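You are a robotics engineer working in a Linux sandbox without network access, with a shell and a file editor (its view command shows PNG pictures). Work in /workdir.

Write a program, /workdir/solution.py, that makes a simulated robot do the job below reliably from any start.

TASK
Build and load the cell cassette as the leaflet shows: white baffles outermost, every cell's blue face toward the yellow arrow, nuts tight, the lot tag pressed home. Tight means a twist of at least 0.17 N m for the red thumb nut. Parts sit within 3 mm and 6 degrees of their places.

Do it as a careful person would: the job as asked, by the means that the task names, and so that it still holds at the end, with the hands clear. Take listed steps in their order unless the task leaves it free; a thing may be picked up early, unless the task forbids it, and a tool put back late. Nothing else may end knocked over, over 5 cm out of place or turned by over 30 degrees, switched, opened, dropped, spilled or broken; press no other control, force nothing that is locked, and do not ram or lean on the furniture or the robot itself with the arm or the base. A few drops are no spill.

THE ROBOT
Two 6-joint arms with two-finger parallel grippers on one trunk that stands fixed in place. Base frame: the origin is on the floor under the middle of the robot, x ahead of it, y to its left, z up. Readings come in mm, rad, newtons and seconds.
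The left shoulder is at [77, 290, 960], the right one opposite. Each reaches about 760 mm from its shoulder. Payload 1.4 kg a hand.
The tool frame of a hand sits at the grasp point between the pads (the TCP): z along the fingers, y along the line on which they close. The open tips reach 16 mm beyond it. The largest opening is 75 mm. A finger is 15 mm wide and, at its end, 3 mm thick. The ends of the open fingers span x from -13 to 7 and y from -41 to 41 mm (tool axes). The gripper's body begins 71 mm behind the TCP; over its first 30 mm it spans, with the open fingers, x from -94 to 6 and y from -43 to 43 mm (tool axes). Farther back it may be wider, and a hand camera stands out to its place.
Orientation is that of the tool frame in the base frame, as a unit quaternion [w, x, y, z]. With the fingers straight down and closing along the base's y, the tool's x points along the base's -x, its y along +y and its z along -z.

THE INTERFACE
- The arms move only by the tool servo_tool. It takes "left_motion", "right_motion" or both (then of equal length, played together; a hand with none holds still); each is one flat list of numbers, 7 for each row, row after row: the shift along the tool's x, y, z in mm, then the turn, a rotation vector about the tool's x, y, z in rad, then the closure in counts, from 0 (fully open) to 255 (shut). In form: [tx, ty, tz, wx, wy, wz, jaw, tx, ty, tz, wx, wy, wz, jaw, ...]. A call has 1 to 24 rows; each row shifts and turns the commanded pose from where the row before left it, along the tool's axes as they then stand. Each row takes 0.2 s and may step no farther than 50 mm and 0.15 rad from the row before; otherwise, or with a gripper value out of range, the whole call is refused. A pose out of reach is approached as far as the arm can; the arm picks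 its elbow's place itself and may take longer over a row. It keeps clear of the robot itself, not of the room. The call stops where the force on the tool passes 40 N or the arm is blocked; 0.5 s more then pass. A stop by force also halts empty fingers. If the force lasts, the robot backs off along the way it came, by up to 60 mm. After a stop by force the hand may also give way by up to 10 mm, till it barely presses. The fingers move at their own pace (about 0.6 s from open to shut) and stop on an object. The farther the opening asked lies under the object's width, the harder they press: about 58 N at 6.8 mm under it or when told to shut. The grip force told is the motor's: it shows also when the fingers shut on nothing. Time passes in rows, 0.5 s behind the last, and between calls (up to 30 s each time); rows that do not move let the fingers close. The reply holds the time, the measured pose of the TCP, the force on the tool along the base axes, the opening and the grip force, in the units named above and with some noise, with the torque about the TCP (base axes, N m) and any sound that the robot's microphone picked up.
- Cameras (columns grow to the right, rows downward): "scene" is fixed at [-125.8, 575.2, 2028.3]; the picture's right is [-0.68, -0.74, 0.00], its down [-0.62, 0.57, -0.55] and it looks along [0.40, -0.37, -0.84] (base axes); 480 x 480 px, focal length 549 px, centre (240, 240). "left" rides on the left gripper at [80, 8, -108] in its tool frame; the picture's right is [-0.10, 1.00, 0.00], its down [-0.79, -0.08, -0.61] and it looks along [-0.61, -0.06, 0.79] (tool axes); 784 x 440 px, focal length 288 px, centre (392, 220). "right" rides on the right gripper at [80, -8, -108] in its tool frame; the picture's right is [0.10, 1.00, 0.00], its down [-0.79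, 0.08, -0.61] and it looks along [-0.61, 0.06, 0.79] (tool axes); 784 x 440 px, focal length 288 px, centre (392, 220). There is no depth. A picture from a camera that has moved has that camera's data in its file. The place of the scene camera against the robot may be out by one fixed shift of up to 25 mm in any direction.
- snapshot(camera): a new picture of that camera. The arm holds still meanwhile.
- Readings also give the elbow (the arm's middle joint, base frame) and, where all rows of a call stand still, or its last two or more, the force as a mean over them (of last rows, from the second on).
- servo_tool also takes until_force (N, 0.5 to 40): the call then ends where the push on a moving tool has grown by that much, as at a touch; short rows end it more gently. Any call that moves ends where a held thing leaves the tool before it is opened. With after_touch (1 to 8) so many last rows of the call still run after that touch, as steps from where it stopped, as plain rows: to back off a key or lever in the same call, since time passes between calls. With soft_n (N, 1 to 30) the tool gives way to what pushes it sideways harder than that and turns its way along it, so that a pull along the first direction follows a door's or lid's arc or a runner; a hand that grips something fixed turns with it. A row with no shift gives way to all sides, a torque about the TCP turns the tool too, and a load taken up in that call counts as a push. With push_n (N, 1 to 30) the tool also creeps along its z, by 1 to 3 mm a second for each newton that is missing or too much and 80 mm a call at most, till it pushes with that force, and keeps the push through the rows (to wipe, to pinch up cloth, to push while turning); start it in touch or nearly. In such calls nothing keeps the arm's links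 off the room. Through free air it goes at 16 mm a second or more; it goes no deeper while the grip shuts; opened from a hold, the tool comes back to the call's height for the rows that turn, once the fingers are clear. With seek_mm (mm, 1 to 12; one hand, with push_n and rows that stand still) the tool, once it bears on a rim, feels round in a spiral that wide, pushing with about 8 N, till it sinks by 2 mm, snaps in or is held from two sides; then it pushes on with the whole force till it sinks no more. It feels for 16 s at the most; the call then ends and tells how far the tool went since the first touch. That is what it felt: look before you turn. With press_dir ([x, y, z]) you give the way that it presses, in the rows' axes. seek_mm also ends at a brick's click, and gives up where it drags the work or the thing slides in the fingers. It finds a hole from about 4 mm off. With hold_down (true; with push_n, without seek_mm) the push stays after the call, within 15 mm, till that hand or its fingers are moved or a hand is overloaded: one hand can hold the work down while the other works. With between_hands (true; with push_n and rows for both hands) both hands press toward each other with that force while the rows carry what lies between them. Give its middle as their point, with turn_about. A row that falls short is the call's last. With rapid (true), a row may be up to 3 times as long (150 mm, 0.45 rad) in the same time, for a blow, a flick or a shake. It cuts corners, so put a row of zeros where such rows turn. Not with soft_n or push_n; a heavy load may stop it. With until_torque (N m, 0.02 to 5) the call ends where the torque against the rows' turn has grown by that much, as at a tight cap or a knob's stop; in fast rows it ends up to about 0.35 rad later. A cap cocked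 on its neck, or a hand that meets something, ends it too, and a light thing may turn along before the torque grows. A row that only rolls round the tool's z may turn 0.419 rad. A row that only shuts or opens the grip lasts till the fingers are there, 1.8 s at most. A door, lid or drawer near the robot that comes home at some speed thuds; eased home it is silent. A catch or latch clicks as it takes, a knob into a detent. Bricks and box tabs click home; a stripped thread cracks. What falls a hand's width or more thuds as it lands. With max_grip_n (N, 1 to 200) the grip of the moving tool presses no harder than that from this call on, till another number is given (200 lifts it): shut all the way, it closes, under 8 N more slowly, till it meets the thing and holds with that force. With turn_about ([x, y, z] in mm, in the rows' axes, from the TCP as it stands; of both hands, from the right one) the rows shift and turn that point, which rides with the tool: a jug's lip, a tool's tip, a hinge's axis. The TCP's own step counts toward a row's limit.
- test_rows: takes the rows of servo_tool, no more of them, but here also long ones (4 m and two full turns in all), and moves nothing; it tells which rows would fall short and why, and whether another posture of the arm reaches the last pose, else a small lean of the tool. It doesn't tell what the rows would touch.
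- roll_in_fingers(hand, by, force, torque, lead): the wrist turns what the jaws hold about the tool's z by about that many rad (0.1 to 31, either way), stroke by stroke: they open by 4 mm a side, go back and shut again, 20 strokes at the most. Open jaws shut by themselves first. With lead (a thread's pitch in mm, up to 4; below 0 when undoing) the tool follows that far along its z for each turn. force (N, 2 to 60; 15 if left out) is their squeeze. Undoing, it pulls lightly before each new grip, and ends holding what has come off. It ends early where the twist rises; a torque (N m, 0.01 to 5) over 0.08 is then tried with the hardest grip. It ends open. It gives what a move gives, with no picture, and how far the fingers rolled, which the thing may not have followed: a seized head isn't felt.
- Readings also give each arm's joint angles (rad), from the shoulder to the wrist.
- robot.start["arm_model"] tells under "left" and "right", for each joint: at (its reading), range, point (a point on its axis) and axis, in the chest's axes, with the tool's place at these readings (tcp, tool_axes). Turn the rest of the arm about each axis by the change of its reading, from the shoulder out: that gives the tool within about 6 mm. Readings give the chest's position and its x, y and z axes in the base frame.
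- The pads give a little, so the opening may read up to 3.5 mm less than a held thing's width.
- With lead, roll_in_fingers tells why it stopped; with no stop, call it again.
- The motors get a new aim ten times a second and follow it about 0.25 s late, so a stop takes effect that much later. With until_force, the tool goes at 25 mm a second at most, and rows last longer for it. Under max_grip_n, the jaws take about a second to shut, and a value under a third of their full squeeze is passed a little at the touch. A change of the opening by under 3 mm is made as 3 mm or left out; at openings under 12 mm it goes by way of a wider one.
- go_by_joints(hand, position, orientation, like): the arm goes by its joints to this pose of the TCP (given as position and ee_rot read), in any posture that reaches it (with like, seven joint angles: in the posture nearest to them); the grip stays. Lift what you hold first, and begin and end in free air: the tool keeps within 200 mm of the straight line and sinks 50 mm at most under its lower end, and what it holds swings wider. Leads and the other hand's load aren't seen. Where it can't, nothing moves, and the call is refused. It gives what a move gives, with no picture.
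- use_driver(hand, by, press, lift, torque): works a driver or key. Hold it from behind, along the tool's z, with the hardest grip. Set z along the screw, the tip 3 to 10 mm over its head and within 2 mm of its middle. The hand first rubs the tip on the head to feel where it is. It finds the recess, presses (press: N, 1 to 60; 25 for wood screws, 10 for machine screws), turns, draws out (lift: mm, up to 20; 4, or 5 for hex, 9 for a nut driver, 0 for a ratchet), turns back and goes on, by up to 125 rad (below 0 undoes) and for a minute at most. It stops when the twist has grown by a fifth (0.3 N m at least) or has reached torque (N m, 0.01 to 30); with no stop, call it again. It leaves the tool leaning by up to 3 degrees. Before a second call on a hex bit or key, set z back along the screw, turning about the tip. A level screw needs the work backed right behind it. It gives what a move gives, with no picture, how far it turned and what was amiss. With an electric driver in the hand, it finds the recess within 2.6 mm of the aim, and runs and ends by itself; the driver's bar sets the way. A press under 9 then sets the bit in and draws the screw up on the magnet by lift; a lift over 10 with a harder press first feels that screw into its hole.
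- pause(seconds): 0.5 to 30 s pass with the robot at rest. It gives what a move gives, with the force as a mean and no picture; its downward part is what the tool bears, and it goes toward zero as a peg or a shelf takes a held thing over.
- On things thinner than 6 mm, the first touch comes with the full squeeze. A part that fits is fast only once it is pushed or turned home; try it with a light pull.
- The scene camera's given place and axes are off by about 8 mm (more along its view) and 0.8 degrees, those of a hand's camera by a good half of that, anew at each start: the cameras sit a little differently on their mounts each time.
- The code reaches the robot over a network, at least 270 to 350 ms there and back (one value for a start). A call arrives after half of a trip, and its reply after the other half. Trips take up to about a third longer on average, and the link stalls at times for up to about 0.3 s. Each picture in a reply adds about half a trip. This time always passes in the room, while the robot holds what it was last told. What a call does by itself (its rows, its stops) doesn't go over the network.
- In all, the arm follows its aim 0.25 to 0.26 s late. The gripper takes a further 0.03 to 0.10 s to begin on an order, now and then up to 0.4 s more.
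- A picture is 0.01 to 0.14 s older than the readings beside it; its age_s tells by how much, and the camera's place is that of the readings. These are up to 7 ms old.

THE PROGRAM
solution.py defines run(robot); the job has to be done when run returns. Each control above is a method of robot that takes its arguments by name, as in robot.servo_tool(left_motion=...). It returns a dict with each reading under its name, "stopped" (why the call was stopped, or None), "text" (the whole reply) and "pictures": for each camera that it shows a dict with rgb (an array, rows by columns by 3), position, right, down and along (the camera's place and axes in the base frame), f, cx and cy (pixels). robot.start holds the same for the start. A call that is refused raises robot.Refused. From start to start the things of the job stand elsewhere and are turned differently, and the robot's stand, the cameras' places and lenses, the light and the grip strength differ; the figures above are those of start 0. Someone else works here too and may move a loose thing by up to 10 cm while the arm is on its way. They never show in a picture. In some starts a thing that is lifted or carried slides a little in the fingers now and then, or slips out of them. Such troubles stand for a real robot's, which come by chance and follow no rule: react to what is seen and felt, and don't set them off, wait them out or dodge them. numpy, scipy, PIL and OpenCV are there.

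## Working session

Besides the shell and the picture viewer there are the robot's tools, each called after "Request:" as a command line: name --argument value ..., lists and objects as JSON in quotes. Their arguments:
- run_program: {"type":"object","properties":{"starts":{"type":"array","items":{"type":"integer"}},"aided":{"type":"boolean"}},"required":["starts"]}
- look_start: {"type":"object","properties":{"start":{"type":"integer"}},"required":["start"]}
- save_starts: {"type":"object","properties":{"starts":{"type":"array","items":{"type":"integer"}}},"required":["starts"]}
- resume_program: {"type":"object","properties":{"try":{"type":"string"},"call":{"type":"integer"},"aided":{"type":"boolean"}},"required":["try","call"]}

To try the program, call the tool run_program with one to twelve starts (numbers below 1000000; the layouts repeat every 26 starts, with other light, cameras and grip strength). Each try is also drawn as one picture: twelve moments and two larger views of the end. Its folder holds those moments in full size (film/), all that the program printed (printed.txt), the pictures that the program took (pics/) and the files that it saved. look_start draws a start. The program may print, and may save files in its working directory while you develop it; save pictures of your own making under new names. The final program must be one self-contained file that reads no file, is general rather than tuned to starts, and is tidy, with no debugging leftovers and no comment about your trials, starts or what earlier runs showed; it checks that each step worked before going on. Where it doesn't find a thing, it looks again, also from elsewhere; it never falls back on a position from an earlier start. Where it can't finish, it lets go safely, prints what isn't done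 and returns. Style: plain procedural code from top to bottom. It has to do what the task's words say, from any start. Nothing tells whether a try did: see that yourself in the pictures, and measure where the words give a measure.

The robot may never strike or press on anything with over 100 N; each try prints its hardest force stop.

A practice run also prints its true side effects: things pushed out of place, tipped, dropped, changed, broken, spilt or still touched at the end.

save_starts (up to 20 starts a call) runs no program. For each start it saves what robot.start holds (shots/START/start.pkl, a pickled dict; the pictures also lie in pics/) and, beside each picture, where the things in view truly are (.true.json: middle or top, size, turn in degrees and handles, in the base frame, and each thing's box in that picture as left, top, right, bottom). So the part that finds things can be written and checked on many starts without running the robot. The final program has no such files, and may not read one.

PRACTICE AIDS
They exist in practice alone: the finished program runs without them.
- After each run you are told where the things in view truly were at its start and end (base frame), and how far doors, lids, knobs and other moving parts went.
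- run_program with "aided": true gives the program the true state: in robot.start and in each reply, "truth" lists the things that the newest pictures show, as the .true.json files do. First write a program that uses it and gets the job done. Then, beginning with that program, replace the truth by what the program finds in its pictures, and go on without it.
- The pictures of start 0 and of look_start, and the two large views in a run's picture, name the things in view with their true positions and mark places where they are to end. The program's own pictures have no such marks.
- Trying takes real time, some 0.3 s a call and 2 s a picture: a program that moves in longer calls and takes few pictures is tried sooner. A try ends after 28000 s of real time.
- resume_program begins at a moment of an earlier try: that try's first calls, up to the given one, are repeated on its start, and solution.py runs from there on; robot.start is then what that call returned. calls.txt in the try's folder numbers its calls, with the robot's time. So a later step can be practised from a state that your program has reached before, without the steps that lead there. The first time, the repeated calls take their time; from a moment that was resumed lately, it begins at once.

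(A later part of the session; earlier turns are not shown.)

```bash
cd /workdir && cat src/70_skills.py
```

```text
# ---------------------------------------------------------------- taking and placing

astray = set()


def root(name):
    return lineage(name)[-1]


def look(robot, hand, *parts, again=False):
    """Takes a picture and brings all that shows in it up to date, these parts with special care.

    Things may have shifted a little, unless this is another look at the same moment. A thing that
    is not where it was is sought nearby. Returns for each thing whether it was seen.
    """
    view = state["view"] = make_view(*picture(robot, hand))
    for name in () if again else lying_about(None):
        loosen_on_table(name, 0.6, 0.3)
        for part in with_contents(name)[1:]:
            loosen(part, spread((0.1, 0.1, 0), 0.05))
    seen = take_in(view)
    for name in lying_about(None):
        if name in astray or (seen[name] is False and (name in map(root, parts) or in_plain_view(view, name))):
            seen[name] = find(view, name, np.inf if name in astray else 130)
            note("SOUGHT", name, seen[name])
        if seen[name]:
            astray.discard(name)
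    seen.update({name: confirm(view, name) for name in {*held.values(), *parts} - set(seen)})
    trace(view, "look")
    return seen


def look_from_side(robot, hand, name):
    """Lets the other hand look at what this one works on, since a camera hardly sees shifts along its line of sight."""
    pose = side_view(OTHER[hand], name)
    note("NO SIDE VIEW") if pose is None else 0
    if pose is not None:
        with contextlib.suppress(LookupError):
            if stride(world(OTHER[hand]), pose) > 1:
                travel(robot, OTHER[hand], pose)
            seen = look(robot, OTHER[hand], name, again=True)[name]
            note("side view", name, seen, norm(middle(name) - world(OTHER[hand] + " eye")[:3, 3]))


def in_plain_view(view, name):
    eye = world(view["hand"] + " eye")[:3, 3]
    whole = len(exposed(name, eye, [name])["at"])
    return len(visible(view, name)["at"]) > 0.6 * whole and norm(eye - world(name)[:3, 3]) < 330


def examine(robot, name):
    """Takes a close look at a thing on the table and works out afresh which way it points."""
    astray.add(name)
    inspect(robot, name)


def inspect(robot, name, distance=60, tries=3):
    """Looks at a thing from up to so many different sides. Returns whether it was seen."""
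    used = []
    for hand, tool in viewpoints(middle(name), distance + shape[name]["high"][2] / 2):
        if len(used) < tries and all(stride(tool, other) > 200 for other in used):
            used.append(tool)
            travel(robot, hand, tool)
            if look(robot, hand, name)[name]:
                return True
    return False


def expect(name, pose, seen):
    """Raises LookupError unless a thing, if it shows, is about at this pose."""
    if seen is False:
        astray.add(root(name))
    if seen is False or stride(pose, world(name)) > 45:
        raise LookupError(name + " is not where it was")


def offset(name, pose):
    """The twist from a pose to where a thing is, in the pose's axes."""
    return untwist(inverse(pose) @ world(name))


def back_off(robot, hand):
    tool = world(hand)
    follow(robot, hand, straight(hand, tool, ABOVE @ tool) + straight(hand, ABOVE @ tool, stand_off(hand, tool)), 14)


def grip(robot, hand, name, hold, how):
    """Shuts the hand on a thing. Raises LookupError if it has moved or the opening comes out wrong."""
    planned = world(name)

    def aim_anew():
        expect(name, planned, look(robot, hand, name)[name])
        return world(name) @ hold

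    closure[hand] = counts(how["jaws"])
    spoilt.append(planned @ hold)
    travel(robot, hand, stand_off(hand, planned @ hold))
    tool = aim_anew()
    slide(robot, hand, first_in_reach(hand, [shift(z=z) @ ABOVE @ tool for z in (8, 0)]), 14)
    arrive(robot, hand, ABOVE @ tool, 2.0, 2)
    tool = aim_anew()
    for _ in range(3):
        slide(robot, hand, tool, 7)
        note("at grasp", name, offset(hand, tool) * (1, 1, 1, 57, 57, 57), state["reply"][hand + "_ft_force"])
        if norm(offset(hand, tool)[:3]) < 3:
            break
        learn_droop(hand, 0.6)
    if norm(offset(hand, tool)[:3]) < 7:
        set_jaws(robot, hand, 0, max_grip_n=200)
        note("shut", opening[hand])
    if is_empty(hand) or not -2.5 < opening[hand] - how["width"] < 2:
        set_jaws(robot, hand, how["jaws"])
        back_off(robot, hand)
        raise LookupError("no grip on " + name)
    spoilt.pop()


def pick(robot, hand, name, hold, how):
    grip(robot, hand, name, hold, how)
    slip, rise = untwist(inverse(world(hand)) @ world(name) @ hold) * (1, 0, 1, 0, 1, 0), lift(name, how)
    if parent[name] in CONTENTS:
        home[name] = parent[name], local[name]
    put(name, hand, twist(slip) @ inverse(hold), IN_GRIP, world(hand))
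    held[hand] = name
    slide(robot, hand, shift(z=rise) @ world(hand), 7)
    check_hold(robot, hand)
    note("in hand", untwist(local[name] @ hold) * (1, 1, 1, 57, 57, 57))


def is_empty(hand):
    return opening[hand] < 1.2


def check_hold(robot, hand, *goals):
    """Looks at what a hand holds. Raises LookupError if it is lost, or if where it should go has moved."""
    if is_empty(hand):
        raise LookupError(held[hand] + " has slipped out")
    before = [world(name) for name in goals]
    seen = look(robot, hand, *goals)
    note("POOR HOLD", held[hand]) if not seen[held[hand]] else 0
    for name, pose in zip(goals, before):
        expect(name, pose, seen[name])


def release(robot, hand, holder, pose):
    """Opens the hand on a thing that should now have this pose in that holder. Returns whether it is seen."""
    name = held.pop(hand)
    bear(robot, hand)
    set_jaws(robot, hand, opening[hand] + 15)
    put(name, holder, pose, spread(1.0, 0.7) * (holder is not None))
    if holder is None:
        loosen_on_table(name, 4, 4)
    back_off(robot, hand)
    return look(robot, hand, name)[name] or inspect(robot, name)


def set_down(robot, hand, spot):
    name = held[hand]
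    travel(robot, hand, ABOVE @ spot @ inverse(local[name]))
    check_hold(robot, hand)
    arrive(robot, hand, shift(z=10) @ spot @ inverse(local[name]), 1.5, 2)
    slide(robot, hand, shift(z=-3) @ spot @ inverse(local[name]), 4)
    rest(robot, hand)
    if not release(robot, hand, None, spot):
        astray.add(name)


def misses(name, seat):
    """How far each tip of a thing is from its place in a seat on the base, in the seat's axes."""
    tips = HANDLING[kind(name)]["tips"]
    return carry(inverse(world("base") @ seat) @ world(name), tips) - tips


def height(name, seat):
    return misses(name, seat)[:, 2].max()


def is_down(name, seat):
    z = misses(name, seat)[:, 2] - HANDLING[kind(name)]["depth"]
    return z.mean() < 2.5 and z.max() < 5


def over(name, seat, z):
    """The tool pose that holds a thing this high over its seat."""
    return world("base") @ shift(z=z) @ seat @ inverse(local[name])


def line_up(robot, hand, name, seat):
    """Brings the held thing just over its seat. Returns whether it is seen to be near enough."""
    how = HANDLING[kind(name)]
    for allowed in (1.1, 1.4, 2.5):
        arrive(robot, hand, over(name, seat, how["entry"] + 3.5), how["slack"].min(), 3)
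        check_hold(robot, hand)
        note("hover", name, misses(name, seat).ravel())
        if norm(misses(name, seat)[:, :2] / how["slack"]).max() < allowed:
            return True
    return False


def jiggle(robot, hand, name, seat, size):
    """Sways a thing that has caught round its seat, under a light push."""
    t, level = np.linspace(0, 2 * math.pi, 60), height(name, seat) - 3.5
    sway = np.c_[np.sin(2 * t), np.sin(3 * t), np.sin(5 * t) / 200] * size
    poses = [over(name, seat @ shift(x, y) @ turn(Z, yaw), level) for x, y, yaw in sway]
    follow(robot, hand, joints_for(hand, np.array(poses)), 5)
    note("jiggled", name, misses(name, seat).ravel())


def lower(robot, hand, name, seat):
    """Lets the held thing down into its seat step by step, jiggling it where it catches. Returns whether it is down."""
    how, sizes = HANDLING[kind(name)], [5.0, 3.5, 2.5]
    while True:
        goal = max(height(name, seat) - 11, how["depth"] - 4)
        slide(robot, hand, over(name, seat, goal), 5)
        if goal < how["depth"] or height(name, seat) > goal + 5:
            rest(robot, hand)
            check_hold(robot, hand)
            note("down", name, misses(name, seat).ravel(), state["reply"][hand + "_ft_force"])
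            if is_down(name, seat):
                return True
            if height(name, seat) > goal + 4:
                if not sizes:
                    return False
                jiggle(robot, hand, name, seat, sizes.pop())


def push(robot, hand, forces):
    """Pushes straight down, harder and harder, until something snaps or the arm can do no more. Returns the former."""
    heard.clear()
    with contextlib.suppress(LookupError):
        for force in forces:
            bear(robot, hand, (0, 0, -force))
            note("push", force, state["reply"][hand + "_ft_force"], heard)
            if "snap" in " ".join(heard):
                break
    bear(robot, hand, (0, 0, -3))
    state["snapped"] = "snap" in " ".join(heard)
    return state["snapped"]


def resists_pull(robot, hand):
    bear(robot, hand)
    before = world(hand)
    slide(robot, hand, shift(z=8) @ before, 4)
    rest(robot, hand)
    note("pull", (world(hand) - before)[:3, 3], state["reply"][hand + "_ft_force"])
    return (world(hand) - before)[2, 3] < 2.5


def push_in(robot, hand, name, seat):
    """Dips the held tag into its hole and pushes it home, or at least far enough for it to stand."""
    slide(robot, hand, over(name, seat, HANDLING["tag"]["depth"] - 1), 3)
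    rest(robot, hand)
    check_hold(robot, hand)
    note("dipped", misses(name, seat).ravel(), state["reply"][hand + "_ft_force"])
    if norm(misses(name, seat)[0, :2]) > 1.8 and height(name, seat) > 8.8:
        return False
    for forces in ((7, 15), (15, 21, 26)):
        if push(robot, hand, forces):
            return True
        loosen(name, IN_GRIP, world(hand))
        loosen(hand, spread(1.5, 0.3))
        check_hold(robot, hand)
        look_from_side(robot, hand, name)
        note("pushed", forces, misses(name, seat).ravel())
        if height(name, seat) < 5.5 or norm(misses(name, seat)[0, :2]) > 2.5:
            break
    return height(name, seat) < 7 and norm(misses(name, seat)[0, :2]) < 6 or resists_pull(robot, hand)


def insert(robot, hand, name, seat):
    """Puts the held part into its seat. Returns whether it went in; if not, it is still held."""
    def clear():
        return first_in_reach(hand, [over(name, seat, HANDLING[kind(name)]["entry"] + z) for z in (14, 10, 6)])

    travel(robot, hand, clear())
    for attempt in range(8 if name == "tag" else 4):
        loosen(name, 0.6 * IN_GRIP, world(hand))
        check_hold(robot, hand, "base")
        if attempt % 2 == 0:
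            look_from_side(robot, hand, name)
        if line_up(robot, hand, name, seat) and (push_in if name == "tag" else lower)(robot, hand, name, seat):
            return True
        slide(robot, hand, shift(z=(clear() - world(hand))[2, 3]) @ world(hand))
    spoilt.append(over(name, seat, HANDLING[kind(name)]["depth"]))
    return False


def stray_yellow():
    """How many yellow pixels round the tag's hole in the last picture the standing tag does not explain."""
    view = state["view"]
    yellow = (view["maps"][8 + COLOURS.index("yellow")] == 0) & ~taken_pixels(view, set(shape) - {"tag"})
    spots = carry(inverse(world("base")), table_points(view, np.argwhere(yellow)[:, ::-1], TABLE + 16))
    note("stray", (norm(spots[:, :2] - TAG_HOLE) < 35).sum())
    return (norm(spots[:, :2] - TAG_HOLE) < 35).sum()


def in_seat(name, seat):
    miss, upright = misses(name, seat), (inverse(seat) @ local[name])[2, 2] > math.cos(5 * DEG)
    note("IN SEAT", name, miss.ravel(), upright)
    highest = HANDLING[kind(name)]["depth"] + 2.5
    return upright and abs(miss[:, :2]).max() < 2.3 and -5 < height(name, seat) < highest \
        and (name != "tag" or stray_yellow() < 20)


def press_home(robot):
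    """Takes the standing tag from above and presses it down until it snaps or is seen to be home."""
    for force in (30, 34, 36):
        way = None if state["snapped"] else plan_press()
        if way is None:
            break
        hand = way[1]
        grip(robot, hand, "tag", way[2], TAG_PRESS)
        push(robot, hand, force * np.array([0.4, 0.65, 0.85, 1, 1]))
        bear(robot, hand)
        set_jaws(robot, hand, TAG_PRESS["jaws"])
        put("tag", "base", shift(z=1) @ mounted["tag"], spread((0.25, 0.25, 3), 0.5))
        back_off(robot, hand)
        seen = look(robot, hand, "tag")["tag"] or inspect(robot, "tag")
        look_from_side(robot, hand, "tag")
        note("PRESSED", seen, state["snapped"], misses("tag", mounted["tag"]))
        if seen and force > 30 and height("tag", mounted["tag"]) < 0.9 and in_seat("tag", mounted["tag"]):
            return True
    return state["snapped"]


def wrench(robot, hand):
    """Twists the gripped nut with a set torque for as long as it yields slowly. Returns whether it has stopped."""
    turned = []
    for _ in range(20):
        before = world(hand)
        bear(robot, hand, torque=(0, 0, -400))
        turned.append(heading(before @ inverse(world(hand))))
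        note("wrench", turned[-1] * 1000, state["reply"][hand + "_moment"], state["reply"][hand + "_ft_force"])
        if len(turned) > 2 and not 0.008 < sum(turned[-2:]) < 0.05:
            break
    twisting = state["reply"][hand + "_moment"][2]
    bear(robot, hand)
    return sum(turned[-2:]) <= 0.008 and twisting > 0.24


def tighten(robot, name, hand, holds):
    """Runs a nut down in strokes with a grip so light that it slips at the end, then twists it tight."""
    seat, jaws = mounted[name], HANDLING["nut"]["jaws"]

    def tools(z):
        return world("base") @ shift(z=height(name, seat) + z) @ seat @ holds

    park(robot, OTHER[hand])
    closure[hand] = counts(jaws)
    travel(robot, hand, ABOVE @ tools(0)[0])
    look(robot, hand, name)
    slide(robot, hand, tools(0)[0], 7)
    for _ in range(1800 // len(holds)):
        loosen(name, spread((0.05, 0.05, 0.5), 0.05))
        if look(robot, hand, name)["base"] is False or stride(world(hand), tools(0)[0]) > 25:
            break
        if norm(offset(hand, tools(0)[0])[:3]) > 1.5:
            arrive(robot, hand, tools(0)[0], 1.5, 2)
        if height(name, seat) < 2.2:
            set_jaws(robot, hand, 0, max_grip_n=45)
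            tight = opening[hand] > 21 and wrench(robot, hand)
            set_jaws(robot, hand, jaws)
            if tight:
                back_off(robot, hand)
                return True
        set_jaws(robot, hand, 0, max_grip_n=9)
        with contextlib.suppress(LookupError):
            follow(robot, hand, joints_for(hand, tools(-2)), 40)
        note("stroke", height(name, seat), opening[hand], offset(hand, tools(0)[-1])[:3], state["reply"][hand + "_moment"][2])
        set_jaws(robot, hand, jaws)
        stop = np.argmin([stride(tool, world(hand)) for tool in tools(0)])
        follow(robot, hand, joints_for(hand, tools(0)[stop::-1]), 40)
        learn_droop(hand, 0.5)
    back_off(robot, hand)
    return False
```

```bash
cd /workdir && cat src/75_arrange.py src/80_job.py dev/hooks.py build.py
```

```text
# ---------------------------------------------------------------- making room and bringing things into reach

HANDLES = {
    "base": handling(10, 22, grasps(itertools.product((-77, -33, -11, 11, 33, 77), (-40, 40)), 12, (0, 180))),
    "rack": handling(10, 22, grasps(itertools.product((-77, -33, 11, 55), (-45.5, 45.5)), 13, (0, 180))
                     + grasps(itertools.product((-103, -101.5), (-45.5, 45.5)), 11, (0,), (45, 48, 51))),
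    "end plate": handling(12, 22, grasps(ALONG_PLATE, 50, (90, -90))),
}
STICKS = {name: handling(HANDLING[name]["width"], 22, grasps([(-96, 0)], 3, (0,), LEANS[4:]) + grasps([(96, 0)], 3, (180,), LEANS[4:]))
          for name in ("bar", "comb")}
UNDERSIDE = np.array([(95, 0, -110, 1), (-94, 0, -49, 1), (-94, 0, -240, 1)]).T


def stop_over(robot, name, avoid=(), onward=True):
    """Moves a small part to a better spot on the table, if there is a way. Returns whether there was."""
    for how in ways_to_take(name):
        way = plan_stopover(name, how, avoid, onward)
        if way:
            note("STOPOVER", name, way[0], way[2][:2, 3])
            pick(robot, way[0], name, way[1], how)
            set_down(robot, way[0], way[2])
            return True
    return False


def nearness(name, poses):
    """For many poses of a part: the joints' leeway at its handiest grasp, below zero beyond reach."""
    return np.max([ease(hand, poses[:, None] @ HANDLING[kind(name)]["grasps"]).max(1) for hand in HANDS], 0)


def random_pull(name, hand):
    """A pull at a part, roughly toward the shoulder: the poses of a slanted stick's tip at both ends, and the part's way."""
    lying = world(name) @ inverse(LYING.get(kind(name), np.eye(4)))
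    half = max(0, shape[name]["high"][0] - 24)
    lever = lying[:2, 0] * rng.uniform(-half, half)
    course = math.atan2(*((60, 300 * SIDE[hand]) - lying[:2, 3] - lever)[::-1]) + rng.normal(0, 0.5)
    if half:
        course = heading(lying) + math.copysign(rng.uniform(1.1, 2.0), math.sin(course - heading(lying)))
    along, slant = np.array([math.cos(course), math.sin(course)]), rng.uniform(0.3, 0.65)
    run_up, length = 20 + 15 / math.tan(slant), rng.uniform(30, 110)
    start = shift(*lying[:2, 3] + lever - run_up * along, TABLE + 2.5) @ turn(Z, course + math.pi) @ turn(Y, slant)
    square = np.array([-lever[1], lever[0]])
    spin = square @ along / (lever @ lever + half ** 2 / 3 + 20)
    moves = np.outer(np.linspace(0, length, 6), np.r_[along - spin * square, spin]) + (*lying[:2, 3], heading(lying))
    return start, shift(*along * (length + 12)) @ start, level_poses(*moves.T) @ inverse(lying) @ world(name)


def plan_rake(name):
    """The pull with the bar or a comb that brings a part best into reach, or None.

    Returns the stick, the hand, the grasp, the stick's poses at both ends of the pull and the part's new pose.
    """
    options, found = [], []
    sticks = list(held.values()) or [other for other in lying_about(name) if kind(other) in STICKS and other not in astray]
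    for hand in HANDS:
        starts, ends, ways = map(np.array, zip(*(random_pull(name, hand) for _ in range(500))))
        gain = nearness(name, np.r_[world(name)[None], ways[:, -1]]).clip(None, 0.4)
        for stick in sticks:
            how = STICKS[kind(stick)]
            for hold in how["grasps"][open_grasps(stick, how)[hand] > 0]:
                body = shift(-shape[stick]["high"][0]) @ turn(Z, math.pi * (hold[0, 3] > 0))
                spare = np.minimum(ease(hand, starts @ body @ hold, 25), ease(hand, ends @ body @ hold, 25))
                options += [(strain(spare[k]) / 12 + gain[0] - gain[k + 1], stick, hand, hold, starts[k] @ body, ends[k] @ body, ways[k])
                            for k in np.flatnonzero((spare > 0.03) & (gain[1:] > min(gain[0] + 0.03, 0.39)))]
    for _, stick, hand, hold, start, end, way in sorted(options, key=lambda option: option[0])[:1500]:
        gaps = apart(footprint(name, way)[:, None],
                     np.array([footprint(other, world(other)) for other in lying_about(name) if other != stick]))
        room = room_for(hand, name, stick)
        if (gaps >= np.minimum(gaps[0], 14)).all() and all(
                gap(carry(shift(z=4) @ pose, shape[stick]["skin"]), room) > 6 and has_room(hand, pose @ hold, 25, room)
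                for pose in [start] + between(start, end, 4)):
            found.append((stick, hand, hold, start, end, way[-1]))
            with supposing(name, way[-1], [stick]):
                if graspable(name):
                    return found[-1]
            if len(found) > 20:
                break
    return found[0] if found else None


def rake(robot, name):
    """Pulls a part that lies beyond all grasps nearer with the bar or a comb. Returns whether there was a way."""
    if plan_rake(name):
        inspect(robot, name)
    for pulls in range(5):
        way = None if name in astray or graspable(name) else plan_rake(name)
        if way is None:
            break
        stick, hand, hold, start, end, goal = way
        note("RAKE", name, stick, hand, start[:3, 3], start[:3, 0], end[:2, 3], goal[:2, 3])
        if hand not in held:
            pick(robot, hand, stick, hold, STICKS[kind(stick)])
        travel(robot, hand, ABOVE @ start @ inverse(local[stick]))
        check_hold(robot, hand)
        arrive(robot, hand, shift(z=14) @ start @ inverse(local[stick]), 1.5, 2)
        put(name, None, goal)
        astray.add(name)
        for pose in (start, end, ABOVE @ end):
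            slide(robot, hand, pose @ inverse(local[stick]), 6)
        inspect(robot, name, 110)
        note("RAKED", name, name in astray, world(name)[:2, 3])
    empty_hands(robot)
    return pulls > 0


def prospect(name, poses):
    """For many poses of the base or the rack: how scarce the grasps would be for all the work that is left."""
    def placed(part):
        return (poses @ inverse(world(name)) if root(part) == name else np.eye(4)[None]) @ world(part)

    total = np.zeros(len(poses))
    for step in STEPS:
        parts = [part for part in step if part not in done]
        if parts:
            how, places = HANDLING[kind(parts[0])], seats(parts[0])
            places = places[:, :1] if kind(parts[0]) == "nut" else places
            goals = placed("base")[:, None, None, None] @ places[:, :, None] @ how["grasps"]
            weights, share = np.exp(-how["costs"] / 2) / np.exp(-how["costs"] / 2).sum(), 0.002
            for hand in HANDS:
                ends = ((ease(hand, goals, how["entry"] + 6) > 0.05) & ((goals[..., 2, :] @ UNDERSIDE).min(-1) > TABLE + 4)).any(2)
                starts = [ease(hand, placed(part)[:, None] @ how["grasps"], how["lift"]) > 0.05 for part in parts]
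                starts = np.stack(np.broadcast_arrays(*starts), 1) | (parts[0] in SMALL)
                share = share + (starts * weights) @ np.swapaxes(ends, 1, 2)
            total = total - np.log(share).mean((1, 2)) - np.log(share.max(2).min(1))
    return total


def courses(name, count, centre, scatter):
    """Random straight ways of a thing to places round the pose centre that only small parts obstruct.

    Returns the poses along each way and, for each small part, which ways it obstructs.
    """
    now = np.r_[world(name)[:2, 3], heading(world(name))]
    steps = np.r_[centre[:2, 3] - now[:2], wrap(heading(centre) - now[2])] \
        + rng.normal(size=(20 * count, 3)) * scatter * rng.uniform(0.2, 1, (20 * count, 1))
    ways = level_poses(*np.moveaxis(now + steps[:, None] * np.linspace(0, 1, 7)[:, None], -1, 0))
    patches, blocked = footprint(name, ways), {}
    free = on_safe_table(patches[:, -1], 10)
    for other in lying_about(name):
        gaps = apart(patches, footprint(other, world(other)))
        hit = gaps.min(1) < min(12, gaps[0, 0] - 0.5)
        if other in SMALL:
            blocked[other] = hit | (gaps[:, -1] < min(26, gaps[0, 0] - 0.5))
        else:
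            free &= ~hit
    keep = np.flatnonzero(free)[:count]
    return ways[keep], {other: hit[keep] for other, hit in blocked.items()}


def best_handle(name, way, starts):
    """By what, with which hand and with which grasp the base or the rack can be slid along a way, or None."""
    options = [(*found[:3], part) for part in starts for found in [plan(
        part, HANDLES[kind(part)], starts[part], way[-1:] @ inverse(world(name)) @ world(part), 22, name)] if found]
    if options:
        _, hand, hold, part = min(options, key=lambda option: option[0])
        return part, hand, hold
    return None


def best_course(name, ways, blocked, costs, limit, todo=()):
    """The cheapest way under a limit for which a hand has a handle; one that frees the parts todo is much cheaper.

    Returns the cost and, if there is one, the way with the parts to set aside, the handle, the hand and the grasp.
    """
    handles = [name] + [part for part in mounted if kind(part) == "end plate" and name == "base"]
    starts = {part: open_grasps(part, HANDLES[kind(part)]) for part in handles}
    movable = {other: hit.any() and graspable(other) for other, hit in blocked.items()}
    costs, best = costs + sum(blocked.values()), (limit, None)
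    for k in np.argsort(costs)[:120]:
        blockers = [other for other in blocked if blocked[other][k]]
        if costs[k] - 6 * bool(todo) < best[0] and all(movable[other] for other in blockers):
            with supposing(name, ways[k, -1], blockers):
                cost = costs[k] - 6 * (bool(todo) and workable(todo))
            handle = cost < best[0] and best_handle(name, ways[k], starts)
            if handle:
                note("course", name, costs[k], cost, ways[k, -1, :2, 3], heading(ways[k, -1]) / DEG, blockers, handle[:2])
                best = cost, (ways[k], blockers, *handle)
    return best


def workable(todo):
    """Whether one of these parts can be mounted or fastened as things stand, if need be by way of a stopover."""
    if todo[0] in mounted:
        return bool(plan_press() if todo[0] == "tag" else best_stroke(world(todo[0]))[0])
    how, places = HANDLING[kind(todo[0])], seats(todo[0]).reshape(-1, 4, 4)
    for name in todo:
        start = {hand: np.maximum(ease(hand, world(name) @ how["grasps"], how["lift"]), name in SMALL) for hand in HANDS}
        if plan_mounting(name, start, places):
            if plan_mounting(name, open_grasps(name, how), places):
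                return True
            if name in SMALL and any(plan_stopover(name, way) for way in ways_to_take(name)):
                return True
    return False


def plan_drag(todo):
    """The shift of the base or the rack that helps the work most, if possible one that frees these parts."""
    best = -0.3, None
    for name in ["base"] + ["rack"] * (parent[todo[0]] == "rack"):
        pose = world(name)
        ways, blocked = courses(name, 300, shift(-30) @ pose, (60, 70, 0.9 if name == "base" else 0.35))
        if len(ways):
            far = np.array([stride(pose, goal) for goal in ways[:, -1]])
            costs = prospect(name, ways[:, -1]) - prospect(name, pose[None]) + far / (150 if name == "base" else 40)
            found = best_course(name, ways, blocked, costs, best[0], todo)
            best = found if found[1] else best
    return best[1]


def drag(robot, way, blockers, handle, hand, hold):
    """Slides the base or the rack along a way, leading the soft joints by the force and torque that it takes."""
    name, how = root(handle), HANDLES[kind(handle)]
    for other in blockers:
        if not stop_over(robot, other, list(footprint(name, way, 14)), False):
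            raise LookupError("no place for " + other)
    park(robot, OTHER[hand])
    grip(robot, hand, handle, hold, how)
    rider, pull, limit = inverse(world(name)) @ world(hand), np.zeros(3), np.array([15, 15, 1200])
    steps = between(world(name), way[-1], int(stride(world(name), way[-1]) / 10) + 1)
    for k, pose in enumerate(steps + steps[-1:] * 5):
        tool = pose @ rider
        follow(robot, hand, [joints_for(hand, tool) + wind_up(hand, (*pull[:2], 0), (0, 0, pull[2]))], 12)
        miss = np.r_[(tool - world(hand))[:2, 3], heading(tool @ inverse(world(hand)))]
        note("drag", name, miss * (1, 1, 57), pull, offset(hand, tool)[2:5] * (1, 57, 57))
        if norm(miss[:2]) > 45 or (k >= len(steps) - 1 and norm(miss * (1, 1, 150)) < 4):
            break
        pull = (pull + miss * (0.18, 0.18, 4000)).clip(-limit, limit)
    bear(robot, hand)
    pose = world(hand) @ inverse(rider)
    put(name, None, on_table(*pose[:2, 3], heading(pose)))
    loosen_on_table(name, 5, 3)
    set_jaws(robot, hand, how["jaws"])
    back_off(robot, hand)
    if not (look(robot, hand, name)[name] or inspect(robot, name)):
        astray.add(name)
    note("DRAGGED", name, offset(name, way[-1]) * (1, 1, 1, 57, 57, 57), offset(name, pose) * (1, 1, 1, 57, 57, 57))


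def return_rack(robot):
    """Slides the rack back to where it stood, if it had to be moved far."""
    miss = offset("rack", state["rack"])
    if norm(miss[:2]) > 35 or abs(miss[5]) > 20 * DEG:
        ways, blocked = courses("rack", 200, state["rack"], (15, 15, 0.15))
        costs = np.array([stride(goal, state["rack"]) / 20 for goal in ways[:, -1]])
        course = best_course("rack", ways, blocked, costs, np.inf)[1]
        if course:
            drag(robot, *course)


def fetch_early(robot, name):
    """Moves a small part that the finished cassette would cut off to where it can be taken later."""
    for _ in range(4):
        if parent[name] is not None or name in astray or graspable(name, built=True):
            return
        if not stop_over(robot, name, onward=False) and (graspable(name) or not rake(robot, name)):
            return


def make_way(robot, todo):
    """Does one thing toward making a part of this step workable."""
    loose = [name for name in todo if parent[name] is None]
    if any(stop_over(robot, name) for name in loose):
        return
    for name, other in itertools.product(loose, SMALL):
        if parent[other] is None and other != name and not graspable(name):
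            with supposing(name, world(name), [other]):
                frees = graspable(name)
            if frees and stop_over(robot, other, [footprint(name, world(name), 40)], False):
                return
    if any(rake(robot, name) for name in loose if not graspable(name)):
        return
    course = plan_drag(todo)
    if course is None:
        raise RuntimeError("no way to mount " + todo[0])
    drag(robot, *course)


# ---------------------------------------------------------------- the job

def put_away(robot, hand):
    """Puts a held part back into the slot that it came from, or down on the table."""
    name = held[hand]
    if name in home and ease(hand, world(home[name][0]) @ home[name][1] @ inverse(local[name]), 45) > 0:
        holder, pose = home[name]
        travel(robot, hand, shift(z=45) @ world(holder) @ pose @ inverse(local[name]))
        for z in (30, 26):
            check_hold(robot, hand, holder)
            arrive(robot, hand, shift(z=z) @ world(holder) @ pose @ inverse(local[name]), 0.8, 3)
        lower(robot, hand, name, inverse(world("base")) @ world(holder) @ pose)
        release(robot, hand, holder, pose)
    else:
        way = plan_stopover(name, HANDLING[kind(name)], onward=False)
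        set_down(robot, hand, way[2] if way else on_table(*world(name)[:2, 3], heading(world(name))))


def empty_hands(robot):
    for hand in list(held):
        put_away(robot, hand)


def transfer(robot, name, hand, hold, seat):
    """Takes a part to its seat, and counts it as mounted once it is seen there."""
    note("TRANSFER", name, hand, seat[:3, 3], (world(name) @ hold)[:3, 2])
    if hand not in held:
        pick(robot, hand, name, hold, HANDLING[kind(name)])
    if not insert(robot, hand, name, seat):
        put_away(robot, hand)
    elif release(robot, hand, "base", shift(z=max(0, height(name, seat))) @ seat):
        if not in_seat(name, seat):
            look_from_side(robot, hand, name)
        if in_seat(name, seat):
            mounted[name] = seat
            if not HANDLING[kind(name)]["depth"]:
                put(name, "base", seat @ shift(*misses(name, seat).mean(0)[:2]), spread((0.4, 0.4, 0.15), 0.3))


def fasten(robot, name):
    """Presses the tag home or tightens a nut. Returns whether the part is finished."""
    if name == "tag":
        return press_home(robot)
    return kind(name) != "nut" or tighten(robot, name, *best_stroke(world(name)))


def seek(robot, name):
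    """Looks for a thing that has gone, first round its last place and then all over the table."""
    inspect(robot, name, 130, 2)
    for hand, lookout in itertools.product(sorted(HANDS, key=lambda h: -SIDE[h] * world(name)[1, 3]), LOOKOUTS):
        if name in astray:
            travel(robot, hand, near_lookout(hand, lookout, 1))
            look(robot, hand)


def recover(robot):
    """After a mishap: gives up what has slipped out, opens hands that carry nothing, and lifts the low ones."""
    for hand in HANDS:
        if hand in held and is_empty(hand):
            name = held.pop(hand)
            put(name, None, on_table(*world(name)[:2, 3], 0) @ LYING.get(kind(name), np.eye(4)))
            astray.add(name)
        if world(hand)[2, 3] < TABLE + (190 if hand in held else 110):
            if hand not in held and closure[hand] == counts(0):
                set_jaws(robot, hand, opening[hand] + 14)
            rise = max([z for z in range(10, 101, 10) if ease(hand, shift(z=z) @ world(hand)) > 0], default=10)
            slide(robot, hand, shift(z=rise) @ world(hand))


def advance(robot, todo):
    """Does the next piece of work on the parts that a step of the leaflet still needs."""
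    lost = astray & {"base", *map(root, todo)}
    seated = [name for name in todo if name in mounted]
    if set(held.values()) - set(todo):
        empty_hands(robot)
    elif lost:
        seek(robot, lost.pop())
    elif seated and not held:
        if (kind(seated[0]) == "nut" or seated == ["tag"] and not state["snapped"]) and not workable(seated):
            make_way(robot, seated)
        elif fasten(robot, seated[0]):
            done.add(seated[0])
    else:
        if todo == ["tag"] and not held:
            examine(robot, "tag")
        way = choose(list(held.values()) or todo)
        if way:
            transfer(robot, *way)
        elif held:
            empty_hands(robot)
        else:
            make_way(robot, todo)


def attempt(robot, action, *arguments):
    try:
        action(robot, *arguments)
    except LookupError as trouble:
        print("Trying again:", trouble)
        note("TROUBLE", trouble)
        with contextlib.suppress(LookupError):
            recover(robot)


def work(robot):
    wake(robot)
    survey(robot)
    checkpoint("survey")
    for step in STEPS:
        for name in SMALL * (step == STEPS[1]):
            attempt(robot, fetch_early, name)
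            attempt(robot, empty_hands)
        for _ in range(3 * (step == ["bar"])):
            attempt(robot, return_rack)
            attempt(robot, empty_hands)
        for _ in range(3 * len(step) + 8):
            todo = [name for name in step if name not in done]
            if todo:
                attempt(robot, advance, todo)
                checkpoint(todo[0])
        if not done.issuperset(step):
            raise RuntimeError("too many attempts")


def run(robot):
    try:
        work(robot)
    except (RuntimeError, LookupError) as trouble:
        print("Giving up:", trouble)
    for hand in HANDS:
        with contextlib.suppress(LookupError):
            if hand in held:
                put_away(robot, hand)
            park(robot, hand)
    missing = [name for step in STEPS for name in step if name not in done]
    print("Not done: " + ", ".join(missing) if missing else "The cassette is built and loaded.")


# DEV
import pickle, time, os
_t0=time.time(); _last=[0]; CAP=3600; STEPCAP=700
_log=open('log.txt','w'); _n=[0]; _calls=[0]
np.set_printoptions(precision=2,suppress=True,linewidth=200)
def note(*a):
    print(_calls[0],state.get('reply',{}).get('time_s'),*[round(float(x),2) if isinstance(x,(float,np.floating)) else x for x in a],file=_log,flush=True)
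_EXTRA=('mounted','astray','done','home')
_DICTS=('parent','local','place_in_state','arm_error','joints','seen_from','table_colour','listed_mount','listed_shift','aim','meant','taut','droop','closure','opening','held')
def _dump():
    g=globals(); d={k:dict(g[k]) for k in _DICTS}; d['shape']=list(shape)
    d['state']={k:(v if k!='reply' else {a:b for a,b in v.items() if a not in('pictures','arm_model')}) for k,v in state.items() if k not in('view','truth')}
    for k in _EXTRA: d[k]=g[k]
    return d
def _load(d):
    g=globals()
    if 'left body' not in shape:
        listed_mount.update(d['listed_mount'])
        for h in HANDS: add_hand(h)
    keep={n:(parent[n],local[n]) for n in shape if n not in d['parent'] and kind(n) not in MODELS}
    for k in _DICTS: g[k].clear(); g[k].update(d.get(k,{h:np.zeros(3) for h in HANDS}))
    for n in list(shape):
        if n not in d['shape'] and n not in keep: del shape[n]
    for n in d['shape']:
        if n not in shape: shape[n]=MODELS[kind(n)]
    state.clear(); state['snapped']=False; state['leaflet']=place_leaflet(np.float64(d.get('leaflet',[])).reshape(-1,2)); state.update(d['state']); spoilt.clear()
    for n in keep: put(n,*keep[n])
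    for k in g.get('_EXTRA',()):
        g[k].clear(); (g[k].extend if isinstance(g[k],list) else g[k].update)(d.get(k,()))
def checkpoint(label):
    note('CHECKPOINT',label,'wall',int(time.time()-_t0),'cpu',int(time.process_time())); _last[0]=state['reply']['time_s']; pickle.dump(_dump(),open(f'cp_{_calls[0]:04d}_{label.replace(" ","")}.pkl','wb'))
_mv=make_view
def make_view(hand,pic,width):
    import gzip
    d=_dump(); d['pic']={k:v for k,v in pic.items() if k!='rgb'}; d['args']=(hand,width)
    if _calls[0] not in _n:
        with gzip.open(f'st_{_calls[0]:04d}_{hand}.gz','wb',1) as f: pickle.dump(d,f)
    _n.append(_calls[0])
    v=_mv(hand,pic,width); v['rgb']=pic['rgb']; v['call']=_calls[0]; return v
_TN={'cell':'solar','baffle':'baffle','end plate':'end plate','comb':'comb','bar':'bar','nut':'nut','tag':'tag'}
def _truth():
    T=state.get('truth') or []
    if isinstance(T,dict): T=T.get('things') or sum([v if isinstance(v,list) else [] for v in T.values()],[])
    b=[t for t in T if t['name']=='cassette base']
    if b: state['tb']=b[0]
    if 'tb' not in state or 'base' not in shape: return
    b=state['tb']; B=on_table(*b['centre'][:2],b['yaw']*DEG)@shift(13)
    for n in shape:
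        if kind(n) in _TN and (parent[n] in HANDS or parent[n]=='base' and n not in done):
            me=carry(inverse(world('base')),middle(n)); c=[(carry(inverse(B),t['centre']),t) for t in T if _TN[kind(n)] in t['name']]
            if c:
                p,t=min(c,key=lambda c:norm(c[0]-me))
                if norm(p[:2])<200 and norm(p-me)<40: note('   TRUE',n,p.round(1),'err',(me-p).round(1),'tilt',t.get('tilt'))
def trace(view,label=''):
    try: _truth()
    except Exception as e: note('truth?',repr(e))
    im=cv2.resize(view['rgb'],None,fx=2,fy=2,interpolation=cv2.INTER_CUBIC); im=(255*(im/max(1,np.percentile(view['rgb'],99.5))).clip(0,1)**.7).astype(np.uint8)
    for i,n in enumerate(n for n in shape if n.split()[0] not in HANDS):
        uv=project(view,carry(inverse(world(view['hand']+' eye'))@world(n),visible(view,n)['at']))
        for u,v in uv: cv2.circle(im,(int(((u+.5)*2-.5)*16),int(((v+.5)*2-.5)*16)),14,[(255,0,0),(0,255,0),(255,0,255)][i%3],-1,cv2.LINE_AA,4)
    im=im[::-1,::-1,::-1].copy(); cv2.putText(im,f"{view['call']} {view['hand']} {label}",(8,30),0,1,(0,255,255),2)
    cv2.imwrite(f"ov_{view['call']:04d}.jpg",im,[cv2.IMWRITE_JPEG_QUALITY,85])
class _R:
    def __init__(s,r): s.r=r; s.start=r.start; s.Refused=r.Refused
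    def __getattr__(s,k):
        def f(**kw):
            o=getattr(s.r,k)(**kw); _calls[0]+=1
            if o.get('time_s',0)>min(CAP,_last[0]+STEPCAP): raise SystemError('dev cap')
            if o.get('truth'): state['truth']=o['truth']
            extra=[l for l in o['text'].split('\n') if 'reach' in l or l and not l.startswith(('left','right','chest','time_s','truth','stops so far'))]
            if extra and k!='snapshot': note('TEXT',k,' | '.join(extra)[:400])
            return o
        return f
"""build.py [exp.py] [state file to embed for resume_program]"""
import glob,sys,gzip,base64,pickle
src=''.join(open(f).read() for f in sorted(glob.glob('src/*.py')))
src+=open('dev/hooks.py').read()
for a in sys.argv[1:]:
    if a.endswith('.py'): src+='\n'+open(a).read()
    else:
        raw=(gzip.open if a.endswith('.gz') else open)(a,'rb').read(); n=int(a.split('/')[-1].split('_')[1])
        src+=f'\nimport base64,zlib\n_load(pickle.loads(zlib.decompress(base64.b64decode({base64.b64encode(__import__("zlib").compress(raw))!r})))); _calls[0]={n}\n'
        src+='wake=survey=lambda robot: None\n'
src+='''
_run=run
def run(robot):
    import traceback
    try: _run(_R(robot))
    except Exception: print(traceback.format_exc()[-60:]); note(traceback.format_exc())
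'''
compile(src,'solution.py','exec'); open('solution.py','w').write(src)
```

```bash
cd /workdir && ls runs | tail -14; ls runs/028_*20* | grep -v -E '^(ov_|st_|cp_)'; grep -h -E 'stroke|wrench' runs/028_*_1/log.txt | head -60 | cut -c1-130; cat dev/ed.py; ls exp dev
```

```text
027_start6
027_start7
028_start1
028_start11
028_start13
028_start14
028_start20
028_start21
028_start22
028_start23
028_start24
028_start25
028_start5
028_start8
calls.txt
film
film.png
log.txt
pics
printed.txt
solution.py
def sub(f,a,b,n=1):
    f=f if '/' in f else __import__('glob').glob(f'/workdir/src/{f}*.py')[0]
    s=open(f).read(); assert s.count(a)>=1,(f,a); assert n==0 or s.count(a)==1,('many',f,a); open(f,'w').write(s.replace(a,b))
def func(f,name,new):
    """replace a whole top-level function"""
    import re,glob
    f=glob.glob(f'/workdir/src/{f}*.py')[0]; s=open(f).read()
    m=re.search(r'^def '+name+r'\(.*?(?=\n\n\n|\n?\Z)',s,re.S|re.M); assert m,(f,name)
    s=s[:m.start()]+new.strip('\n')+s[m.end():] if new else s[:m.start()]+s[m.end()+3:]
    open(f,'w').write(s)
dev:
arr.py
ba.py
ba2.py
bun.py
dims.py
ed.py
fing.py
hooks.py
ins.py
lib.py
lint.py
mock.py
p1.pkl
p2.pkl
p3.pkl
p4.pkl
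par.py
plansim.py
replay.py
replay_survey.py
slides.py
st.py
why.py

exp:
base.py
e1.py
e2.py
e3.py
e4.py
e5.py
e6.py
e7.py
e8.py
e9.py
p1.py
s1.py
s2.py
s3.py
survey.py
two.pygrep: runs/028_*_1/log.txt: No such file or directory
```

```bash
cd /workdir && grep -h -E 'stroke|wrench|TRUE nut' runs/028_start1/log.txt | head -70 | cut -c1-130; cat exp/two.py | head -30; python - <<'E'
import json,glob
f=sorted(glob.glob('shots/0/pics/*true.json'))[0]
d=json.load(open(f)); T=d if isinstance(d,list) else d.get('things',d)
for t in T: print({k:v for k,v in t.items() if k!='box'})
E
```

```text
891 1912.7 stroke 5.53 24.5 [-1.57 -0.98  2.62] 0.04
897 1930.8 stroke 5.34 23.9 [ 0.41 -1.1   1.99] 0.04
902 1945.9 stroke 5.09 24.3 [-0.21 -1.31  0.38] 0.05
907 1960.8 stroke 4.77 23.9 [-0.92 -1.09  0.22] 0.04
912 1975.9 stroke 4.37 23.8 [ 0.32 -1.06  0.17] 0.03
917 1991.0 stroke 4.13 24.5 [-0.38 -1.03  1.06] 0.06
924 2011.7 stroke 3.92 23.8 [-1.1  -1.11  1.15] 0.1
931 2031.6 stroke 3.4 24.3 [ 0.46 -0.82  1.42] 0.03
936 2046.8 stroke 3.2 24.1 [-0.05 -1.07  1.71] 0.01
941 2061.9 stroke 2.91 23.8 [-1.2  -0.84  0.4 ] 0.02
947 2079.5 stroke 2.7 24.1 [-1.78 -0.85  1.84] 0.01
952 2094.6 stroke 2.31 24.3 [-0.42 -1.03 -0.31] 0.04
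958 2106.6 wrench 36.74 [0.02, 0.17, 0.01] [0.6, 0.4, -2.5]
960 2109.2 wrench 39.56 [-0.07, 0.02, 0.08] [-0.9, 1.7, -2.7]
962 2112.0 wrench 32.54 [0.1, 0.3, 0.07] [2.3, 0.9, 0.0]
967 2124.3 stroke 1.97 23.8 [-1.74 -1.45 -0.3 ] 0.06
973 2136.4 wrench 39.51 [-0.03, -0.06, 0.06] [-0.4, -0.6, 0.9]
975 2139.1 wrench 33.86 [-0.01, 0.06, 0.05] [0.2, 1.3, 2.5]
977 2141.9 wrench 35.29 [-0.04, 0.11, 0.03] [-1.2, 1.0, 0.7]
982 2153.4 stroke 1.72 24.3 [ 0.59 -1.08  1.81] 0.07
988 2165.1 wrench 35.26 [-0.04, 0.22, 0.02] [2.8, 0.1, -1.1]
990 2167.9 wrench 35.29 [-0.05, 0.11, 0.03] [1.4, 1.1, -0.2]
992 2170.6 wrench 29.69 [-0.04, 0.29, 0.02] [2.8, 1.8, -0.1]
997 2182.8 stroke 1.49 23.9 [-0.28 -1.22  0.15] 0.03
1003 2194.8 wrench 39.44 [-0.01, 0.02, 0.04] [0.8, 0.9, -0.5]
1005 2197.6 wrench 36.75 [0.0, 0.09, 0.03] [0.5, 1.2, -1.8]
1007 2200.3 wrench 36.74 [0.01, 0.15, 0.03] [0.9, 1.5, 0.1]
1012 2212.2 stroke 1.11 24.1 [-1.18 -1.03 -0.38] 0.14
1018 2224.0 wrench 33.92 [-0.02, 0.08, 0.11] [-1.1, -0.4, -0.1]
1020 2226.7 wrench 26.83 [-0.07, -0.22, 0.15] [-1.4, -1.1, 0.8]
1022 2229.2 wrench 21.22 [0.04, 0.26, 0.13] [-0.3, 0.6, -1.0]
1024 2231.8 wrench 23.99 [0.03, 0.28, 0.19] [-0.1, 0.1, 0.3]
1026 2234.2 wrench 22.75 [-0.06, 0.16, 0.14] [0.6, -0.5, 0.7]
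1028 2236.8 wrench 18.42 [-0.03, 0.24, 0.17] [-0.2, 0.7, 0.1]
1030 2239.4 wrench 18.37 [-0.01, 0.14, 0.21] [-0.6, 0.2, 0.0]
1032 2241.8 wrench 15.71 [0.01, 0.43, 0.14] [-0.6, -0.3, 0.5]
1034 2244.4 wrench 18.47 [-0.05, 0.09, 0.22] [-2.0, -0.4, -0.5]
1036 2246.9 wrench 14.4 [-0.04, 0.39, 0.17] [1.2, -0.9, 0.1]
1038 2249.4 wrench 17.27 [0.05, 0.23, 0.21] [1.4, 0.3, 1.4]
1040 2251.9 wrench 18.47 [-0.05, 0.22, 0.19] [0.3, 0.9, 0.9]
1042 2254.5 wrench 17.22 [-0.09, -0.09, 0.24] [-0.6, 0.3, 1.2]
1044 2257.1 wrench 17.23 [-0.04, 0.2, 0.19] [0.6, 1.0, 0.6]
1046 2259.8 wrench 17.26 [0.01, 0.16, 0.28] [-0.3, -0.8, 0.3]
1048 2262.3 wrench 17.23 [-0.02, 0.29, 0.16] [1.8, 0.6, 2.7]
1050 2264.9 wrench 17.22 [0.05, 0.26, 0.18] [0.4, 0.1, 2.7]
1052 2267.5 wrench 23.31 [-0.03, 0.29, 0.14] [1.4, 0.2, 1.9]
1054 2270.0 wrench 28.9 [-0.08, 0.04, 0.17] [1.5, 0.2, -0.4]
1059 2281.6 stroke 1.02 0.0 [-14.23  11.42   1.12] 0.02
1067 2297.8 wrench 14.14 [0.01, -0.25, 0.24] [0.4, -0.7, 1.5]
1069 2300.3 wrench 15.58 [-0.03, -0.1, 0.23] [0.1, 1.2, 1.8]
1071 2302.8 wrench 11.24 [-0.08, -0.13, 0.26] [-0.5, 1.0, 2.8]
1073 2305.3 wrench 14.12 [-0.02, -0.05, 0.26] [0.8, 0.7, 2.8]
1075 2307.8 wrench 9.94 [0.03, 0.21, 0.21] [-0.6, 0.0, 3.2]
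1077 2310.4 wrench 11.29 [-0.01, 0.28, 0.19] [0.6, 0.5, 1.9]
1079 2313.0 wrench 10.0 [-0.01, 0.34, 0.23] [1.9, 0.3, 3.9]
1081 2315.5 wrench 8.47 [-0.09, -0.06, 0.27] [0.5, 0.3, 1.0]
1083 2318.0 wrench 12.84 [-0.08, -0.22, 0.22] [-1.3, 0.4, 0.3]
1085 2320.5 wrench 8.51 [-0.09, -0.1, 0.22] [-1.0, 0.0, 0.7]
1087 2323.0 wrench 9.97 [-0.19, -0.13, 0.22] [-0.7, 1.0, 0.0]
1089 2325.5 wrench 11.32 [-0.2, -0.1, 0.27] [-1.0, 1.5, 2.0]
1091 2328.0 wrench 10.02 [-0.1, -0.16, 0.25] [-1.2, 0.7, 0.8]
1093 2330.6 wrench 7.17 [-0.13, -0.13, 0.25] [0.1, 0.7, 1.1]
1095 2333.1 wrench 8.44 [-0.03, -0.01, 0.28] [1.0, 0.5, 2.2]
1097 2335.7 wrench 9.98 [-0.06, -0.04, 0.28] [0.1, 0.9, 1.2]
1099 2338.1 wrench 8.44 [-0.17, 0.0, 0.28] [0.5, 0.6, 1.7]
1101 2340.6 wrench 9.98 [-0.15, -0.14, 0.3] [-0.5, 0.1, 0.3]
1103 2343.3 wrench 9.99 [-0.14, -0.1, 0.29] [0.4, 0.2, -0.6]
1105 2346.0 wrench 10.03 [-0.17, -0.15, 0.24] [0.0, 0.5, -2.6]
1110 2358.4 stroke 0.96 24.5 [ 1.46 -1.65  0.65] 0.08
1118 2375.3 wrench 22.61 [-0.07, -0.01, 0.13] [-0.5, 0.0, 0.9]
STEPS[4]=STEPS[4][:2]; CAP=2000
{'name': 'cassette base', 'centre': [483.0, 70.0, 790.0], 'size': [286.0, 168.0, 101.0], 'yaw': -96.0, 'tilt': 0, 'foot_top_z': [740.0, 841.0]}
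{'name': 'end plate', 'centre': [465.0, 427.0, 781.0], 'size': [12.0, 168.0, 66.0], 'yaw': -92.0, 'tilt': 0, 'foot_top_z': [748.0, 814.0]}
{'name': 'side comb', 'centre': [423.0, 285.0, 747.0], 'size': [248.0, 18.0, 14.0], 'yaw': 8.0, 'tilt': 0, 'foot_top_z': [740.0, 754.0]}
{'name': 'end plate', 'centre': [463.0, 373.0, 781.0], 'size': [12.0, 168.0, 66.0], 'yaw': -92.0, 'tilt': 0, 'foot_top_z': [748.0, 814.0]}
{'name': 'side comb', 'centre': [532.0, 502.0, 747.0], 'size': [248.0, 18.0, 14.0], 'yaw': -168.0, 'tilt': 0, 'foot_top_z': [740.0, 754.0]}
{'name': 'baffle plate', 'centre': [587.0, -232.0, 780.0], 'size': [128.0, 4.0, 64.0], 'yaw': -89.0, 'tilt': 0, 'foot_top_z': [748.0, 812.0]}
{'name': 'half-cut solar cell', 'centre': [433.0, -236.0, 780.0], 'size': [128.0, 4.0, 64.0], 'yaw': -89.0, 'tilt': 0, 'foot_top_z': [748.0, 812.0]}
{'name': 'half-cut solar cell', 'centre': [455.0, -235.0, 780.0], 'size': [128.0, 4.0, 64.0], 'yaw': -89.0, 'tilt': 0, 'foot_top_z': [748.0, 812.0]}
{'name': 'half-cut solar cell', 'centre': [477.0, -235.0, 780.0], 'size': [128.0, 4.0, 64.0], 'yaw': -89.0, 'tilt': 0, 'foot_top_z': [748.0, 812.0]}
{'name': 'half-cut solar cell', 'centre': [499.0, -234.0, 780.0], 'size': [128.0, 4.0, 64.0], 'yaw': -89.0, 'tilt': 0, 'foot_top_z': [748.0, 812.0]}
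{'name': 'half-cut solar cell', 'centre': [521.0, -234.0, 780.0], 'size': [128.0, 4.0, 64.0], 'yaw': -89.0, 'tilt': 0, 'foot_top_z': [748.0, 812.0]}
{'name': 'half-cut solar cell', 'centre': [543.0, -233.0, 780.0], 'size': [128.0, 4.0, 64.0], 'yaw': -89.0, 'tilt': 0, 'foot_top_z': [748.0, 812.0]}
{'name': 'half-cut solar cell', 'centre': [565.0, -233.0, 780.0], 'size': [128.0, 4.0, 64.0], 'yaw': -89.0, 'tilt': 0, 'foot_top_z': [748.0, 812.0]}
{'name': 'baffle plate', 'centre': [609.0, -232.0, 780.0], 'size': [128.0, 4.0, 64.0], 'yaw': -89.0, 'tilt': 0, 'foot_top_z': [748.0, 812.0]}
{'name': 'locking bar', 'centre': [285.0, -7.0, 745.0], 'size': [256.0, 22.0, 10.0], 'yaw': -87.0, 'tilt': 0, 'foot_top_z': [740.0, 750.0]}
{'name': 'red thumb nut', 'centre': [323.0, -318.0, 747.0], 'size': [25.0, 25.0, 14.0], 'yaw': -87.0, 'tilt': 0, 'foot_top_z': [740.0, 754.0]}
```

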